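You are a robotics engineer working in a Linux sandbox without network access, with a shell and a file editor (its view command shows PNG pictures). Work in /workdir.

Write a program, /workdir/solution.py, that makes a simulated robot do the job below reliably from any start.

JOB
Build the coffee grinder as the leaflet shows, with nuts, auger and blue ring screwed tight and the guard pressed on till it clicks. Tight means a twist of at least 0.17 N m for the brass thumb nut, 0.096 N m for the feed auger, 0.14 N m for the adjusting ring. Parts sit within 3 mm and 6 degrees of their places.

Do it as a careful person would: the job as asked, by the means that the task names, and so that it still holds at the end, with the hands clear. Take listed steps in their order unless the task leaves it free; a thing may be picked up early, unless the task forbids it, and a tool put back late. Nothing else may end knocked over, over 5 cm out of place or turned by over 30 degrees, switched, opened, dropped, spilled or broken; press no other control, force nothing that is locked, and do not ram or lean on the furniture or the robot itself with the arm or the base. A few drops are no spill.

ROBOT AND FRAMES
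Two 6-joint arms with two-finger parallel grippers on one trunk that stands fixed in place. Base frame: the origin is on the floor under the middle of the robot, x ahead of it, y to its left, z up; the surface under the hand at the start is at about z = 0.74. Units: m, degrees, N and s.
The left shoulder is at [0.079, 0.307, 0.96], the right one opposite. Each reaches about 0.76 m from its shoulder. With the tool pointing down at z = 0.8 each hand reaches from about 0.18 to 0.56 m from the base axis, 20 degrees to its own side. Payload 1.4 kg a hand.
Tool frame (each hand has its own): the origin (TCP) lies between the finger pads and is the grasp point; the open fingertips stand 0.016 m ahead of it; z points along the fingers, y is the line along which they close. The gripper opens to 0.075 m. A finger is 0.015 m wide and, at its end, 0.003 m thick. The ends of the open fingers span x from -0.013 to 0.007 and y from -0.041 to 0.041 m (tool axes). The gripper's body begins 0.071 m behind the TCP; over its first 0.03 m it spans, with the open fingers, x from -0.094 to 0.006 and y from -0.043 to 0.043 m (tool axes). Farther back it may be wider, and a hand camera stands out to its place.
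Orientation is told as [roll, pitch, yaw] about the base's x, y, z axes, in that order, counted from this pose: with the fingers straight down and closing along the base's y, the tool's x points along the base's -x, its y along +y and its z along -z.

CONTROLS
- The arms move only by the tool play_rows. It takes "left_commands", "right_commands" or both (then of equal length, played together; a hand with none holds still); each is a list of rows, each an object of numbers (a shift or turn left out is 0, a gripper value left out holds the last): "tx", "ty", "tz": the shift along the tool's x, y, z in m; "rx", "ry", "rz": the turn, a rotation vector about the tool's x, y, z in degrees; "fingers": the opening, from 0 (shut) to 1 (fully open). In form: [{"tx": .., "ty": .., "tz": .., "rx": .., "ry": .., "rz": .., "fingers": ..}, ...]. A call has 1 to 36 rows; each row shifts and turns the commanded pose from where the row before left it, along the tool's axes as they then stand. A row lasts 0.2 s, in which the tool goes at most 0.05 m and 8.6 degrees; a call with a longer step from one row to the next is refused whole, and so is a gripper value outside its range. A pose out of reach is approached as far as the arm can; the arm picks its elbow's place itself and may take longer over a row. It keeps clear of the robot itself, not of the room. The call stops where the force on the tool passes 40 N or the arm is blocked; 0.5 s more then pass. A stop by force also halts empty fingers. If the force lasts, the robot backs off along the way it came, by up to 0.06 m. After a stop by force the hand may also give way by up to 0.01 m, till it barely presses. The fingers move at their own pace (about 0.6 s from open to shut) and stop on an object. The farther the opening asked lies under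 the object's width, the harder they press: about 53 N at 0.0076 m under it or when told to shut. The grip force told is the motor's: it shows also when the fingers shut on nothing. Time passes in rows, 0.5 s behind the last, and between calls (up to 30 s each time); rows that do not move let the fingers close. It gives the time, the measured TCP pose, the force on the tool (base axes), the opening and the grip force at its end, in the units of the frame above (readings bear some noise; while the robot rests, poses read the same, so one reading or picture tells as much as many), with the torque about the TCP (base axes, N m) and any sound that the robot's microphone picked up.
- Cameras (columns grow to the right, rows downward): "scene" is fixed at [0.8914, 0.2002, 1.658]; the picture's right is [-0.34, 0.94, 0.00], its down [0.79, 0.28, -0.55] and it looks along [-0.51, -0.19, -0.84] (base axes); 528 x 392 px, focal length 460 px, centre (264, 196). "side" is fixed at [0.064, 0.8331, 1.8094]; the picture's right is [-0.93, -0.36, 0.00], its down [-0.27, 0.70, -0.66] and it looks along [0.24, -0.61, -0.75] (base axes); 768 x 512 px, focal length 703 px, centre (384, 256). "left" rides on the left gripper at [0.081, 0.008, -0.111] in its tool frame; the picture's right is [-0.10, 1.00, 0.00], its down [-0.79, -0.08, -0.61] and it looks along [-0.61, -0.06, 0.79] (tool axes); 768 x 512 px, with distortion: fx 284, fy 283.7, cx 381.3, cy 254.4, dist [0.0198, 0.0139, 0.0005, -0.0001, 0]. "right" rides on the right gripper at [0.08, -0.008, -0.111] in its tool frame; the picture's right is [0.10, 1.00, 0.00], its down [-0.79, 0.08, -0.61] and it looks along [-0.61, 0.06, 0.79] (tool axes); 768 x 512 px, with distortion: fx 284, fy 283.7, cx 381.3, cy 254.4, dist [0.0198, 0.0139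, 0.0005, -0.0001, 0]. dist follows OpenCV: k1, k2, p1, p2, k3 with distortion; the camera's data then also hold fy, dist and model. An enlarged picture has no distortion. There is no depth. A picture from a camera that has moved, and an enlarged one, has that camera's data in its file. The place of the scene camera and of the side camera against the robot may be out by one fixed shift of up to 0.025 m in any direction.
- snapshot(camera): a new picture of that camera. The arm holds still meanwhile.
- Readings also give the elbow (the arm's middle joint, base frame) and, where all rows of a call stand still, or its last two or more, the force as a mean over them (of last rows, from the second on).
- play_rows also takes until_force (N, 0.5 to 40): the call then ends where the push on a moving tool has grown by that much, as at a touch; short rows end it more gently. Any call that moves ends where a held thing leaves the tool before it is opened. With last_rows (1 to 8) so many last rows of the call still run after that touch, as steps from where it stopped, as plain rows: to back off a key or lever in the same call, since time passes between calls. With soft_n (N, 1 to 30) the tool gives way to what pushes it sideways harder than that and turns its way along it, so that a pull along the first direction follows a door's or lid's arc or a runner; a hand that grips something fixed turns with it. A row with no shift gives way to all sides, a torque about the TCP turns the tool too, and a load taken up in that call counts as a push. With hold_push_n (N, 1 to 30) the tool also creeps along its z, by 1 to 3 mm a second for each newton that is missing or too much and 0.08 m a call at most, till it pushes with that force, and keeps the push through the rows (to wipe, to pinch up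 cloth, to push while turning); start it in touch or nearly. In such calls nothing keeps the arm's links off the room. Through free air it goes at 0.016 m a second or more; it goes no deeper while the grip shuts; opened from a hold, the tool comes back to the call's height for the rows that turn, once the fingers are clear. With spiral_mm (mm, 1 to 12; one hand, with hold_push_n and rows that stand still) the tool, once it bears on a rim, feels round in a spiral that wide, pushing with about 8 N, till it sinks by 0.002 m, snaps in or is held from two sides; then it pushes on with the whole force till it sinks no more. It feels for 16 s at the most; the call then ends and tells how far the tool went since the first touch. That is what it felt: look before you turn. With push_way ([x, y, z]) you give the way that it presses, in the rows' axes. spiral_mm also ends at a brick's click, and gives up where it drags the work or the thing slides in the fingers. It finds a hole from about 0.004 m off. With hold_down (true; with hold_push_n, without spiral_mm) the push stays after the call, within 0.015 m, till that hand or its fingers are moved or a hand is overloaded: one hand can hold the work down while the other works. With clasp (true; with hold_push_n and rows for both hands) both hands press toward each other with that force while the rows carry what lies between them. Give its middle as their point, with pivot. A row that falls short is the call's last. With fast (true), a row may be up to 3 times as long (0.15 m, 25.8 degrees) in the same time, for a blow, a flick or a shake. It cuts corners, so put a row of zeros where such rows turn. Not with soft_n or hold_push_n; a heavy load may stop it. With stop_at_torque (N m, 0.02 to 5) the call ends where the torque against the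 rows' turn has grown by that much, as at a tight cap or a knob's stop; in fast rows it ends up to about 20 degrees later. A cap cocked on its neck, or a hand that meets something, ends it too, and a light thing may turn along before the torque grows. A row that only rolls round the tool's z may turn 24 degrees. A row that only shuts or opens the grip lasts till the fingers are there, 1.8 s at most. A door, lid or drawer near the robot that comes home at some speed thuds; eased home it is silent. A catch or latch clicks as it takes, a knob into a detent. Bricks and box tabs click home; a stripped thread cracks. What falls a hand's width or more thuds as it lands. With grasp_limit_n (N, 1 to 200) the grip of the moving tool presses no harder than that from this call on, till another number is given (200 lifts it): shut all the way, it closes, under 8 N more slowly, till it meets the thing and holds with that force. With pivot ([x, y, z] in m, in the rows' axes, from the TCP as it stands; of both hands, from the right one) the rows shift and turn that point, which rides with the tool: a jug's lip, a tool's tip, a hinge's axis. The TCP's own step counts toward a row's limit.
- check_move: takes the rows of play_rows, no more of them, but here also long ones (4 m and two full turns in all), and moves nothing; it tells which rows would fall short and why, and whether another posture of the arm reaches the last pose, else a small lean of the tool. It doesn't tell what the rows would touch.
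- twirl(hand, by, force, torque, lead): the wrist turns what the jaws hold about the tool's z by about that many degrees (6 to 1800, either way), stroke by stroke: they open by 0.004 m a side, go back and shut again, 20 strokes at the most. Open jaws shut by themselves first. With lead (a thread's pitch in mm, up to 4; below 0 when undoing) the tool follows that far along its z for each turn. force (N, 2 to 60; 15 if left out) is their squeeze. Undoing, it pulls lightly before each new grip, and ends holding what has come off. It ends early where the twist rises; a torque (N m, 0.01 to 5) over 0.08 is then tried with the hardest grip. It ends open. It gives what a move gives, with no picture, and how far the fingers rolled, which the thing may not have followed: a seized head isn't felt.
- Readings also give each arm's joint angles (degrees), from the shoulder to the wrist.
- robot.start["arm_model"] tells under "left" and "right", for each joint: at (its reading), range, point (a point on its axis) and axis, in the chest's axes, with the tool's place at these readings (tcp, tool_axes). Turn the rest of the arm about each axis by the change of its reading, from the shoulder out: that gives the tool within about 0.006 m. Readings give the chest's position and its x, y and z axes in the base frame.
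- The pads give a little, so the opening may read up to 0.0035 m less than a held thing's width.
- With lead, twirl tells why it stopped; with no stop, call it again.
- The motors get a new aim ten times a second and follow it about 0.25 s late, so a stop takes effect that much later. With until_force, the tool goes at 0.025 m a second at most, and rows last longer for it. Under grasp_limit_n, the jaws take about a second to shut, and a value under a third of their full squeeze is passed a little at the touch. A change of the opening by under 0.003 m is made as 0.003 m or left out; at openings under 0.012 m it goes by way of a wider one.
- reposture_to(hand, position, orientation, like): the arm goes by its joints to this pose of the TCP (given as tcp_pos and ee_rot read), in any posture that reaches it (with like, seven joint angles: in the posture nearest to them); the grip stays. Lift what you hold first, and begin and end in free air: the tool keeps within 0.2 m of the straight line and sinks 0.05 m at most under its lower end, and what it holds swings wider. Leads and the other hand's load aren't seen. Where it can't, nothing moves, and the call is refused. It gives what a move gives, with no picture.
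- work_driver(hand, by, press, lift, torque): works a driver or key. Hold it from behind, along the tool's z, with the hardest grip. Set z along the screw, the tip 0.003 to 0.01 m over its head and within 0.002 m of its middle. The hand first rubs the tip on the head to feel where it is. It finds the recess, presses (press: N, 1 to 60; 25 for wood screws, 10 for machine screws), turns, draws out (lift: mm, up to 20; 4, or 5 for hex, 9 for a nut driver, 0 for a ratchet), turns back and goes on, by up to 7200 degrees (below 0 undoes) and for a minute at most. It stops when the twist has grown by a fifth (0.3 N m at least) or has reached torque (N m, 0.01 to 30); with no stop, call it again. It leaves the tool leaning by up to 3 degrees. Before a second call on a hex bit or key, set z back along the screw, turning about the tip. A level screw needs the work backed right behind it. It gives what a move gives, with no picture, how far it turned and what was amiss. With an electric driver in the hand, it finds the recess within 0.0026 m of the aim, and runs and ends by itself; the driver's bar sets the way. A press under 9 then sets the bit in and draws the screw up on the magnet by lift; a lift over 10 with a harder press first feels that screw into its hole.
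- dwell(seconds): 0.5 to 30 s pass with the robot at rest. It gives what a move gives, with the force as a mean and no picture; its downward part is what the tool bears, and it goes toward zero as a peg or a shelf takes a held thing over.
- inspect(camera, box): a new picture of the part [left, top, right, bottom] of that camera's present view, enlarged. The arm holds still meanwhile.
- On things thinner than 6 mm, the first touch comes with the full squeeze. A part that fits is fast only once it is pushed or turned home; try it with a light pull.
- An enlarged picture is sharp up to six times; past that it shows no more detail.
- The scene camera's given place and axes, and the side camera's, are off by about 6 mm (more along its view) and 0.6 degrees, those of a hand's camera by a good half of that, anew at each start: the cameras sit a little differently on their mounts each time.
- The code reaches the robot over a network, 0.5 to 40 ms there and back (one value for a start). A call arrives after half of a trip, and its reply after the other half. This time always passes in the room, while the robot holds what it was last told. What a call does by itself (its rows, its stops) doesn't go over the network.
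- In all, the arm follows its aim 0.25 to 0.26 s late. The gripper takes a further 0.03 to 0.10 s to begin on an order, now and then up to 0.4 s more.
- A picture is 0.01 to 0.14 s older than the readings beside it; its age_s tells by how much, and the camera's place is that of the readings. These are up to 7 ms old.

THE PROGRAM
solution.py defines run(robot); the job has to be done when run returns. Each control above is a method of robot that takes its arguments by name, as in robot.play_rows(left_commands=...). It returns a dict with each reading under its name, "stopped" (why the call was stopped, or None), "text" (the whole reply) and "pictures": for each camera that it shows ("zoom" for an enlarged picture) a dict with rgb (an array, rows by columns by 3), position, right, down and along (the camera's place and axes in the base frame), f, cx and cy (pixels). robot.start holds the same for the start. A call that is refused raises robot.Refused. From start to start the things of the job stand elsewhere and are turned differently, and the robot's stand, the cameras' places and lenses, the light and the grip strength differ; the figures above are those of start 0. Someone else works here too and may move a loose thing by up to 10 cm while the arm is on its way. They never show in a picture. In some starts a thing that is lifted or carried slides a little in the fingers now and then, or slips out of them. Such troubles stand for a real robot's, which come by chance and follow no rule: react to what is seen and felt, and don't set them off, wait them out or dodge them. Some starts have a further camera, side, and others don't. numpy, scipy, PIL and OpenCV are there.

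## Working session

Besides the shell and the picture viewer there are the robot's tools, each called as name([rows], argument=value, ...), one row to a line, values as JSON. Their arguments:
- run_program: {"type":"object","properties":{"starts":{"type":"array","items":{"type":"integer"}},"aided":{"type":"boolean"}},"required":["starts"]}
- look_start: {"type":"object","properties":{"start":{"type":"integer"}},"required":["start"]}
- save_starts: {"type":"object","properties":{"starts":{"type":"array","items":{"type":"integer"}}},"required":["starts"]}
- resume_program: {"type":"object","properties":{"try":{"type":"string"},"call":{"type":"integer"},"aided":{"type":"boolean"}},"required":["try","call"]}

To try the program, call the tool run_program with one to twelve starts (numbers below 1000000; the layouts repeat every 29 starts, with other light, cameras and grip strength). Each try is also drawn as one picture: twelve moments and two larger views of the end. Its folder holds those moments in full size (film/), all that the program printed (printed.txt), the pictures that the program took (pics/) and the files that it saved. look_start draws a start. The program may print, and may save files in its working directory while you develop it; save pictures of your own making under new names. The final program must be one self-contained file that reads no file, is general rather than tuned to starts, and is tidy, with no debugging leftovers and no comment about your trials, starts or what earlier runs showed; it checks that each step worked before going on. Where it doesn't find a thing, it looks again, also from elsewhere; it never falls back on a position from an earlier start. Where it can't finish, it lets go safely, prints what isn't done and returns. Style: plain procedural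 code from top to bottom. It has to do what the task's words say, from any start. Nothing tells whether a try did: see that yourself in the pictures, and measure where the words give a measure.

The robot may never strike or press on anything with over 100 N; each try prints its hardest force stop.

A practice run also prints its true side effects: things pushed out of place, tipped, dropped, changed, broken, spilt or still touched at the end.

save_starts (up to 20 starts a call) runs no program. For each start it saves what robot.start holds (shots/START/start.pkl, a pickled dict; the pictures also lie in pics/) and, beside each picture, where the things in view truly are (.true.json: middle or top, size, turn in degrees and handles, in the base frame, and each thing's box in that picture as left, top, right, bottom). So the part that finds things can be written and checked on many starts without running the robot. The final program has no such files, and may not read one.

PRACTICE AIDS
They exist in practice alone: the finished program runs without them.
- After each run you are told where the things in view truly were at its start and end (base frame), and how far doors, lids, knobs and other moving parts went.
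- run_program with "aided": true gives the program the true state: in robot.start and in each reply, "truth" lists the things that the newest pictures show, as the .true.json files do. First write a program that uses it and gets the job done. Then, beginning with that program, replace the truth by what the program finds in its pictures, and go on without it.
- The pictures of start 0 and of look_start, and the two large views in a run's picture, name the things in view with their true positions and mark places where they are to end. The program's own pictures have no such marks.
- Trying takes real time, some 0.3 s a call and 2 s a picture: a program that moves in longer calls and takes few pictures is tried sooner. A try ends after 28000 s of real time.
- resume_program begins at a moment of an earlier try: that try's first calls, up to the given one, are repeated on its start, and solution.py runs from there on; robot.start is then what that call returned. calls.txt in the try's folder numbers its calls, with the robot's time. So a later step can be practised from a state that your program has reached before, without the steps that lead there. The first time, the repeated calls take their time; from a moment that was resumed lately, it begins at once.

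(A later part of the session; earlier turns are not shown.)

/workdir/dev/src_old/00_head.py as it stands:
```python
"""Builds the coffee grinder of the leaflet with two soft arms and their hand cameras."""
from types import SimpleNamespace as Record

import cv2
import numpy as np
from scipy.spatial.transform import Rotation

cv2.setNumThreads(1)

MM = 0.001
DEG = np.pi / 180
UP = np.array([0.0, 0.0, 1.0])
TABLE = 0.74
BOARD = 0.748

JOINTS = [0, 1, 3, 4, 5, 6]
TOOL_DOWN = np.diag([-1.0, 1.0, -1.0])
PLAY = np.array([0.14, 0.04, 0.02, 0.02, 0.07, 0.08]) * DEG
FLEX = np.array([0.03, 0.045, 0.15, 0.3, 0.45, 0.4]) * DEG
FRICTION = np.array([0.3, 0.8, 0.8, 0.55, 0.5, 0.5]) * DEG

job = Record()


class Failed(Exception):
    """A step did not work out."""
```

```bash
cd /workdir; wc -l src/*; ls dev runs | head -100
```

```text
    49 src/00_head.py
    92 src/10_geom.py
   107 src/20_arm.py
   129 src/25_move.py
    53 src/30_cam.py
   159 src/32_solid.py
   106 src/34_fit.py
    95 src/36_parts.py
    97 src/40_calib.py
   352 src/42_find.py
   262 src/50_plan.py
   191 src/60_look.py
   298 src/70_work.py
   174 src/80_job.py
  2164 total
dev:
ba.py
build.py
cache
devkit.py
ed.py
fitk.py
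fitk2.py
fitk3.py
kin0.py
lg.sh
lib0.py
lib1.py
lm.pkl
logs.py
meas.py
mkboards.py
mock.py
mv.py
ov.py
plot.py
rd.py
sfm.py
sol.py
src_old
st_screw.py
starts.json
surveys.py
t_a.py
t_abs.py
t_abs2.py
t_b.py
t_b2.py
t_c.py
t_cal.py
t_cl.py
t_d1.py
t_d2.py
t_d3.py
t_d4.py
t_e.py
t_f.py
t_f2.py
t_f3.py
t_f4.py
t_flex.py
t_gba.py
t_k.py
t_lag.py
t_lay.py
t_lm.py
t_ly.py
t_m.py
t_o.py
t_p.py
t_p2.py
t_q.py
t_s.py
t_s2.py
t_s3.py
t_s4.py
t_s5.py
t_s6.py
t_st.py
t_sv.py
t_sv2.py
t_v.py
t_v2.py
t_w.py
tri.py
vis0.py
x1.py
x2.py
x3.py
x4.py
x5.py
x6.py

runs:
003_start0
004_start0
005_start0
006_start0
007_start0
007_start23
007_start8
008_start0
008_start13
008_start20
008_start23
008_start26
008_start8
009_start23
009_start31
009_start35
009_start42
009_start45
009_start50
009_start51
009_start8
```

```bash
cd /workdir; cat src/00_head.py src/10_geom.py src/20_arm.py src/25_move.py
```

```text
"""Builds the coffee grinder of the leaflet with two soft arms and their hand cameras."""
import cv2
import numpy as np
from scipy.spatial.transform import Rotation

cv2.setNumThreads(1)

MM = 0.001
DEG = np.pi / 180
UP = np.array([0.0, 0.0, 1.0])
TABLE = 0.74
BOARD = 0.748

JOINTS = [0, 1, 3, 4, 5, 6]
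SQUARE = np.array([0, 0, 90, 90, 90, 0]) * DEG
TOOL_DOWN = np.diag([-1.0, 1.0, -1.0])
OPEN = 75 * MM
TIP = 15.5 * MM

# Per joint: the gears' play, the sag per metre of lever, how far a move down or up ends behind its aim, the least move that
# breaks the friction, how much a move scatters, and the stiffness (N m per radian).
PLAY = np.array([0.14, 0.04, 0.02, 0.02, 0.07, 0.08]) * DEG
FLEX = np.array([0, 2.3, 0, 8.5, 11.5, 15]) * DEG
LAG = np.array([[0.25, 1.05, 0.45, 0.4, 0.42, 0.42], [0.25, 0.8, 0.45, 0.4, 0.42, 0.4]]) * DEG
LEAST = np.array([0.15, 0.4, 0.5, 0.5, 0.3, 0.3]) * DEG
SCATTER = np.array([0.08, 0.25, 0.3, 0.3, 0.15, 0.15]) * DEG
STIFFNESS = np.array([90, 120, 90, 10, 9, 9])

# How far a fit may take a thing: shifts along x, y, z and turns about them.
LYING_FLAT = (8 * MM, 8 * MM, 4 * MM, 0.7 * DEG, 0.7 * DEG, 10 * DEG)
RESTING = (6 * MM, 6 * MM, 1 * MM, 0.4 * DEG, 0.4 * DEG, 15 * DEG)
LYING_ANYHOW = (6 * MM, 6 * MM, 4 * MM, 15 * DEG, 15 * DEG, 15 * DEG)


class Record:
    def __init__(self, **fields):
        vars(self).update(fields)


class Failed(Exception):
    """A step did not work out."""


def altered(record, **fields):
    return Record(**{**vars(record), **fields})


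job = Record()


# ---------------------------------------------------------------- geometry

def norm(v):
    return float(np.sqrt(np.dot(v, v)))


def flat_length(v):
    return np.sqrt(dot(v[..., :2], v[..., :2]))


def unit(v):
    v = np.asarray(v, float)
    return v / np.maximum(np.sqrt(dot(v, v)), 1e-12)[..., None]


def dot(a, b):
    return np.einsum("...i,...i->...", a, b)


def cross(a, b):
    a, b = np.asarray(a), np.asarray(b)
    return a[..., [1, 2, 0]] * b[..., [2, 0, 1]] - a[..., [2, 0, 1]] * b[..., [1, 2, 0]]


def turn(vector):
    return cv2.Rodrigues(np.asarray(vector, float))[0]


def turn_vector(matrix):
    return Rotation.from_matrix(matrix).as_rotvec()


def wrap(angle, period=2 * np.pi):
    return (angle + period / 2) % period - period / 2


def angle_between(a, b):
    return float(np.arctan2(norm(cross(a, b)), np.dot(a, b)))


def heading(v):
    return float(np.arctan2(v[1], v[0]))


def level(angle):
    return np.array([np.cos(angle), np.sin(angle), 0.0])


def slant(pose):
    return angle_between(pose[:3, 2], UP)


def frame(rotation=None, origin=(0, 0, 0)):
    pose = np.eye(4)
    pose[:3, 3] = origin
    if rotation is not None:
        pose[:3, :3] = rotation
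    return pose


def inverse(pose):
    return frame(pose[:3, :3].T, -pose[:3, :3].T @ pose[:3, 3])


def carried(pose, points):
    return np.asarray(points) @ pose[:3, :3].T + pose[:3, 3]


def shifted(pose, shift):
    return frame(pose[:3, :3], pose[:3, 3] + shift)


def turned(pose, vector, centre):
    rotation = turn(vector)
    return frame(rotation @ pose[:3, :3], centre + rotation @ (pose[:3, 3] - centre))


def swing(a, b):
    """The shortest turn that takes direction a to direction b."""
    return unit(cross(a, b)) * angle_between(a, b)


def between(a, b, share):
    rotation = a[:3, :3] @ turn(share * turn_vector(a[:3, :3].T @ b[:3, :3]))
    return frame(rotation, a[:3, 3] + share * (b[:3, 3] - a[:3, 3]))


def tool_pose(position, yaw, lean=0.0, roll=0.0):
    """Fingers down, the camera looking along yaw; lean tips the fingers that way."""
    return frame(turn(UP * yaw) @ turn([0, -lean, 0]) @ turn([roll, 0, 0]) @ TOOL_DOWN, position)


# ---------------------------------------------------------------- the arms' kinematics

def make_arm(name, start):
    model = start["arm_model"][name]
    chest = np.array([0.0, 0.0, round(start["chest position"][2], 2)])
    axes = Rotation.from_matrix(np.array(model["tool_axes"]).T).as_matrix()
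    arm = Record(name=name, side=1 if name == "left" else -1, at=np.radians(model["at"])[JOINTS],
                 range=np.radians(model["range"])[JOINTS], points=np.array(model["point"])[JOINTS] + chest,
                 axes=unit(np.array(model["axis"])[JOINTS]), tool=frame(axes, model["tcp"] + chest),
                 stand=np.eye(4), offset=np.zeros(6), play=np.zeros(6), lag=LAG.copy(), push=np.zeros(3),
                 held=None, width=0.0)
    arm.told_mount = inverse(arm.tool) @ told_camera(start["pictures"][name])
    arm.mount = arm.told_mount.copy()
    arm.joints, arm.aim = arm.at.copy(), arm.at.copy()
    tool, arm.square, _ = chain(arm, SQUARE)
    arm.wrist = carried(inverse(tool), [*arm.square[5, :2], arm.square[4, 2]])
    return arm


def told_camera(picture):
    axes = np.stack([picture["right"], picture["down"], picture["along"]], 1)
    return frame(Rotation.from_matrix(axes).as_matrix(), picture["position"])


def chain(arm, joints):
    """The tool's pose, and each joint's point and axis."""
    rotation, shift = arm.stand[:3, :3], arm.stand[:3, 3]
    points, axes = np.empty((6, 3)), np.empty((6, 3))
    for k in range(6):
        points[k], axes[k] = rotation @ arm.points[k] + shift, rotation @ arm.axes[k]
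        rotation = rotation @ turn(arm.axes[k] * (joints[k] - arm.at[k]))
        shift = points[k] - rotation @ arm.points[k]
    return frame(rotation, shift) @ arm.tool, points, axes


def jacobian(point, points, axes):
    return np.vstack([cross(axes, point - points).T, axes.T])


def pose_error(goal, pose):
    rotation = cv2.Rodrigues(goal[:3, :3] @ pose[:3, :3].T)[0][:, 0]
    return np.concatenate([goal[:3, 3] - pose[:3, 3], rotation])


def postures(arm, goals):
    """The true joint angles for tool poses, and how far they lie within the arm's range (below 0: out of reach)."""
    goals, (foot, shoulder, elbow, cuff, wrist, _) = inverse(arm.stand) @ goals, arm.square
    x, z = goals[..., :3, 0], goals[..., :3, 2]
    centre = goals[..., :3, :3] @ arm.wrist + goals[..., :3, 3] - foot
    out = unit(centre * [1, 1, 0])
    across = cross(UP, out)
    roll = np.arcsin(np.clip(dot(z, across), -1, 1))
    pitch = np.arctan2(-dot(z, out), -z[..., 2])
    back = -out * np.cos(pitch)[..., None] + UP * np.sin(pitch)[..., None]
    spin = np.arctan2(dot(cross(back, x), z), dot(back, x))
    ahead = dot(centre, out) + (cuff - wrist)[2] * np.sin(pitch) - (shoulder - foot)[0]
    above = centre[..., 2] + (cuff - wrist)[2] * np.cos(pitch) - (shoulder - foot)[2]
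    upper, fore = norm(elbow - shoulder), norm(cuff - elbow)
    bend = np.arccos(np.clip((ahead ** 2 + above ** 2 - upper ** 2 - fore ** 2) / (2 * upper * fore), -1, 0.985))
    second = np.arctan2(ahead, above) - np.arctan2(fore * np.sin(bend), upper + fore * np.cos(bend))
    third = bend + np.arctan2((cuff - elbow)[2], (cuff - elbow)[0])
    joints = np.stack([-arm.side * np.arctan2(out[..., 1], out[..., 0]), second, third,
                       wrap(pitch + np.pi - second - third), np.pi / 2 + arm.side * roll, -arm.side * spin], -1)
    room = np.minimum(joints - np.maximum(arm.offset, 0) - arm.range[:, 0],
                      arm.range[:, 1] - joints + np.minimum(arm.offset, 0)).min(-1)
    slack = (upper + fore - 4 * MM - np.hypot(ahead, above)) / 0.15
    return joints, np.minimum(np.minimum(room, slack), 60 * DEG - np.abs(roll)) - 3 * DEG


def track_joints(arm, told, angles, turn_noise):
    """Merges the read pose and the read joint angles, and follows the play in the gears."""
    pose, points, axes = chain(arm, angles)
    weight = 1 / np.array([0.1 * MM] * 3 + [turn_noise] * 3 + [0.05 * DEG] * 6)
    slope = np.vstack([jacobian(pose[:3, 3], points, axes), np.eye(6)]) * weight[:, None]
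    error = np.concatenate([pose_error(arm.stand @ told, pose), np.zeros(6)]) * weight
    joints = angles + np.linalg.lstsq(slope, error, rcond=None)[0]
    arm.play = np.clip(arm.play + joints - arm.joints, -PLAY, PLAY)
    arm.joints = joints


def sag(arm, joints):
    """How far the links bend under their weight."""
    pose, points, axes = chain(arm, joints)
    centres = np.array([points[3]] * 3 + [carried(pose, [-0.035, 0, -0.12])] * 3)
    return -FLEX * cross(axes, centres - points)[:, 2]


def true_joints(arm):
    return arm.joints - arm.play + arm.offset + sag(arm, arm.joints)


def motor_joints(arm, joints):
    return joints - arm.offset - sag(arm, joints - arm.offset)


def hand_pose(arm):
    return chain(arm, true_joints(arm))[0]


def bearing(arm, point):
    return heading(point - arm.square[0])


def span(arm, point):
    return norm((point - arm.square[0])[:2])


# ---------------------------------------------------------------- moving

def take_readings(reply):
    for arm in job.arms:
        axes = Rotation.from_euler("xyz", reply[arm.name + "_ee_rot"], degrees=True).as_matrix() @ TOOL_DOWN
        angles = np.radians(reply[arm.name + "_joint angles"])[JOINTS]
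        track_joints(arm, frame(axes, reply[arm.name + "_tcp_pos"]), angles, 0.04 * DEG)
        arm.opening = reply[arm.name + "_opening"]
        arm.force = np.array(reply[arm.name + "_wrist_force"])
        arm.torque = np.array(reply[arm.name + "_torque"])
    job.clicked |= "click" in reply["text"]
    job.reply = reply


def anchor(arm):
    """Rows are steps from the last command, so after a stop that command is set afresh to where the arm stands."""
    arm.aim, arm.push = arm.joints.copy(), np.zeros(3)
    pose = inverse(arm.stand) @ chain(arm, arm.aim)[0]
    angles = Rotation.from_matrix(pose[:3, :3] @ TOOL_DOWN).as_euler("xyz", degrees=True)
    try:
        take_readings(job.robot.reposture_to(hand=arm.name, position=pose[:3, 3].tolist(), orientation=angles.tolist(),
                                             like=np.insert(arm.aim / DEG, 2, 0).tolist()))
    except job.robot.Refused as refusal:
        print("The %s arm keeps its last command: %s" % (arm.name, refusal))


def send(arm, aims, opening=None, pace=1, **options):
    """Plays motor aims as rows."""
    rows, pose = [], chain(arm, arm.aim)[0]
    for aim in aims:
        goal = chain(arm, aim)[0]
        step = inverse(pose) @ goal
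        count = int(max(norm(step[:3, 3]) / 0.048, norm(turn_vector(step[:3, :3])) / (8.4 * DEG)) / pace) + 1
        for later in [between(pose, goal, k / count) for k in range(1, count + 1)]:
            step, pose = inverse(pose) @ later, later
            values = np.concatenate([step[:3, 3], turn_vector(step[:3, :3]) / DEG])
            rows.append(dict(zip(("tx", "ty", "tz", "rx", "ry", "rz"), values.tolist())))
    if opening is not None:
        rows[0]["fingers"] = float(np.clip(opening / OPEN, 0, 1))
    if pace > 1:
        options["fast"] = True
    for first in range(0, len(rows), 36):
        reply = job.robot.play_rows(**{arm.name + "_commands": rows[first:first + 36]}, **options)
        take_readings(reply)
        if reply["stopped"] or "out of reach" in reply["text"]:
            for each in job.arms:
                anchor(each)
            if "stop_at_torque" in options and "torque" in str(reply["stopped"]):
                return True
            raise Failed("the %s arm stopped: %s" % (arm.name, reply["stopped"] or "out of reach"))
    arm.aim = aims[-1].copy()
    return False


def set_fingers(arm, opening, force=200):
    send(arm, [arm.aim], opening, grasp_limit_n=force)


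def follow(arm, path, opening=None, push=0 * UP, learn=False, pace=1, **options):
    """Moves through true joint angles. Each aim leads by what friction takes, and by what the push (N) needs."""
    now = true_joints(arm)
    path = np.array([now, *path])
    poses = np.array([chain(arm, joints)[0] for joints in path])
    lengths = [max(norm(step[:3]) / 0.03, norm(step[3:]) / (5.5 * DEG), 1e-6) / pace
               for step in map(pose_error, poses[1:], poses[:-1])]
    marks = np.concatenate([[0], np.cumsum(lengths)])
    share = np.linspace(0, 1, int(marks[-1]) + 4)[1:]
    path = np.array([np.interp(share * share * (3 - 2 * share) * marks[-1], marks, column) for column in path.T]).T
    aims, last, way = [], now, np.zeros(6)
    for k, joints in enumerate(path):
        coming = path[min(k + 2, len(path) - 1)] - last
        way = np.where(np.abs(coming) > 0.5 * LEAST, np.sign(coming), way)
        last = np.where(way != 0, joints, last)
        lead = np.select([way < 0, way > 0], [-arm.lag[0] - PLAY, arm.lag[1] + PLAY], arm.play + (arm.lag[1] - arm.lag[0]) / 2)
        aim = motor_joints(arm, last) + lead
        pose, points, axes = chain(arm, joints)
        force = arm.push + (push - arm.push) * min((k + 1) / 3, 1)
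        aims.append(aim + jacobian(carried(pose, UP * TIP), points, axes)[:3].T @ force / STIFFNESS)
    arm.push = push
    stopped = send(arm, aims, opening, pace, **options)
    if learn:
        went, ways = true_joints(arm) - now, np.array([[-1], [1]])
        seen = ways * (arm.aim - arm.joints) + 0.2 * DEG * (np.abs(went) < 0.3 * LEAST)
        rate = 0.5 if np.abs(went).max() < 3 * DEG else 0.15
        arm.lag = np.clip(arm.lag + rate * (way == ways) * np.clip(seen - arm.lag, -LAG, LAG), 0.2 * LAG, 2.2 * LAG)
    return stopped


def nearest_joints(arm, poses):
    return np.clip(postures(arm, np.array(poses))[0], *(arm.range + [1.5 * DEG, -1.5 * DEG]).T + arm.offset)


def joint_path(arm, poses):
    if postures(arm, np.array(poses))[1].min() < -5 * DEG:
        raise Failed("a move is out of the %s arm's reach" % arm.name)
    return nearest_joints(arm, poses)


def glide(arm, goal, opening=None, push=0 * UP, learn=False, pace=1):
    """A straight move."""
    start = hand_pose(arm)
    path = joint_path(arm, [between(start, goal, share) for share in (0.25, 0.5, 0.75, 1)])
    follow(arm, path, opening, push, learn, pace)


def settle(arm, goal, point, weight, tries=5):
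    """Nudges as few joints as will do until the tool stands at goal. The error that counts is weight times the
    shift of point (tool axes) and the turn; it is to get below 1."""
    choices = (np.arange(1, 64)[:, None] >> np.arange(6)) & 1 > 0
    for attempt in range(tries + 1):
        now = true_joints(arm)
        pose, points, axes = chain(arm, now)
        error = weight @ pose_error(goal @ frame(None, point), pose @ frame(None, point))
        if norm(error) < 1 or attempt == tries:
            return norm(error)
        slope, options = weight @ jacobian(carried(pose, point), points, axes), []
        for moving in choices:
            step = np.zeros(6)
            some = slope[:, moving]
            step[moving] = np.linalg.solve(some.T @ some + np.eye(moving.sum()) / (4 * DEG) ** 2, some.T @ error)
            step = np.sign(step) * np.maximum(np.abs(step), LEAST)
            options.append((norm(error - slope @ step) ** 2 + ((slope * SCATTER * moving) ** 2).sum(), step))
        follow(arm, [now + min(options, key=lambda option: option[0])[1]], learn=True)


def tolerance(level_mm, height_mm, tilt, spin):
    return np.diag(1 / np.array([level_mm * MM, level_mm * MM, height_mm * MM, tilt * DEG, tilt * DEG, spin * DEG]))
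```

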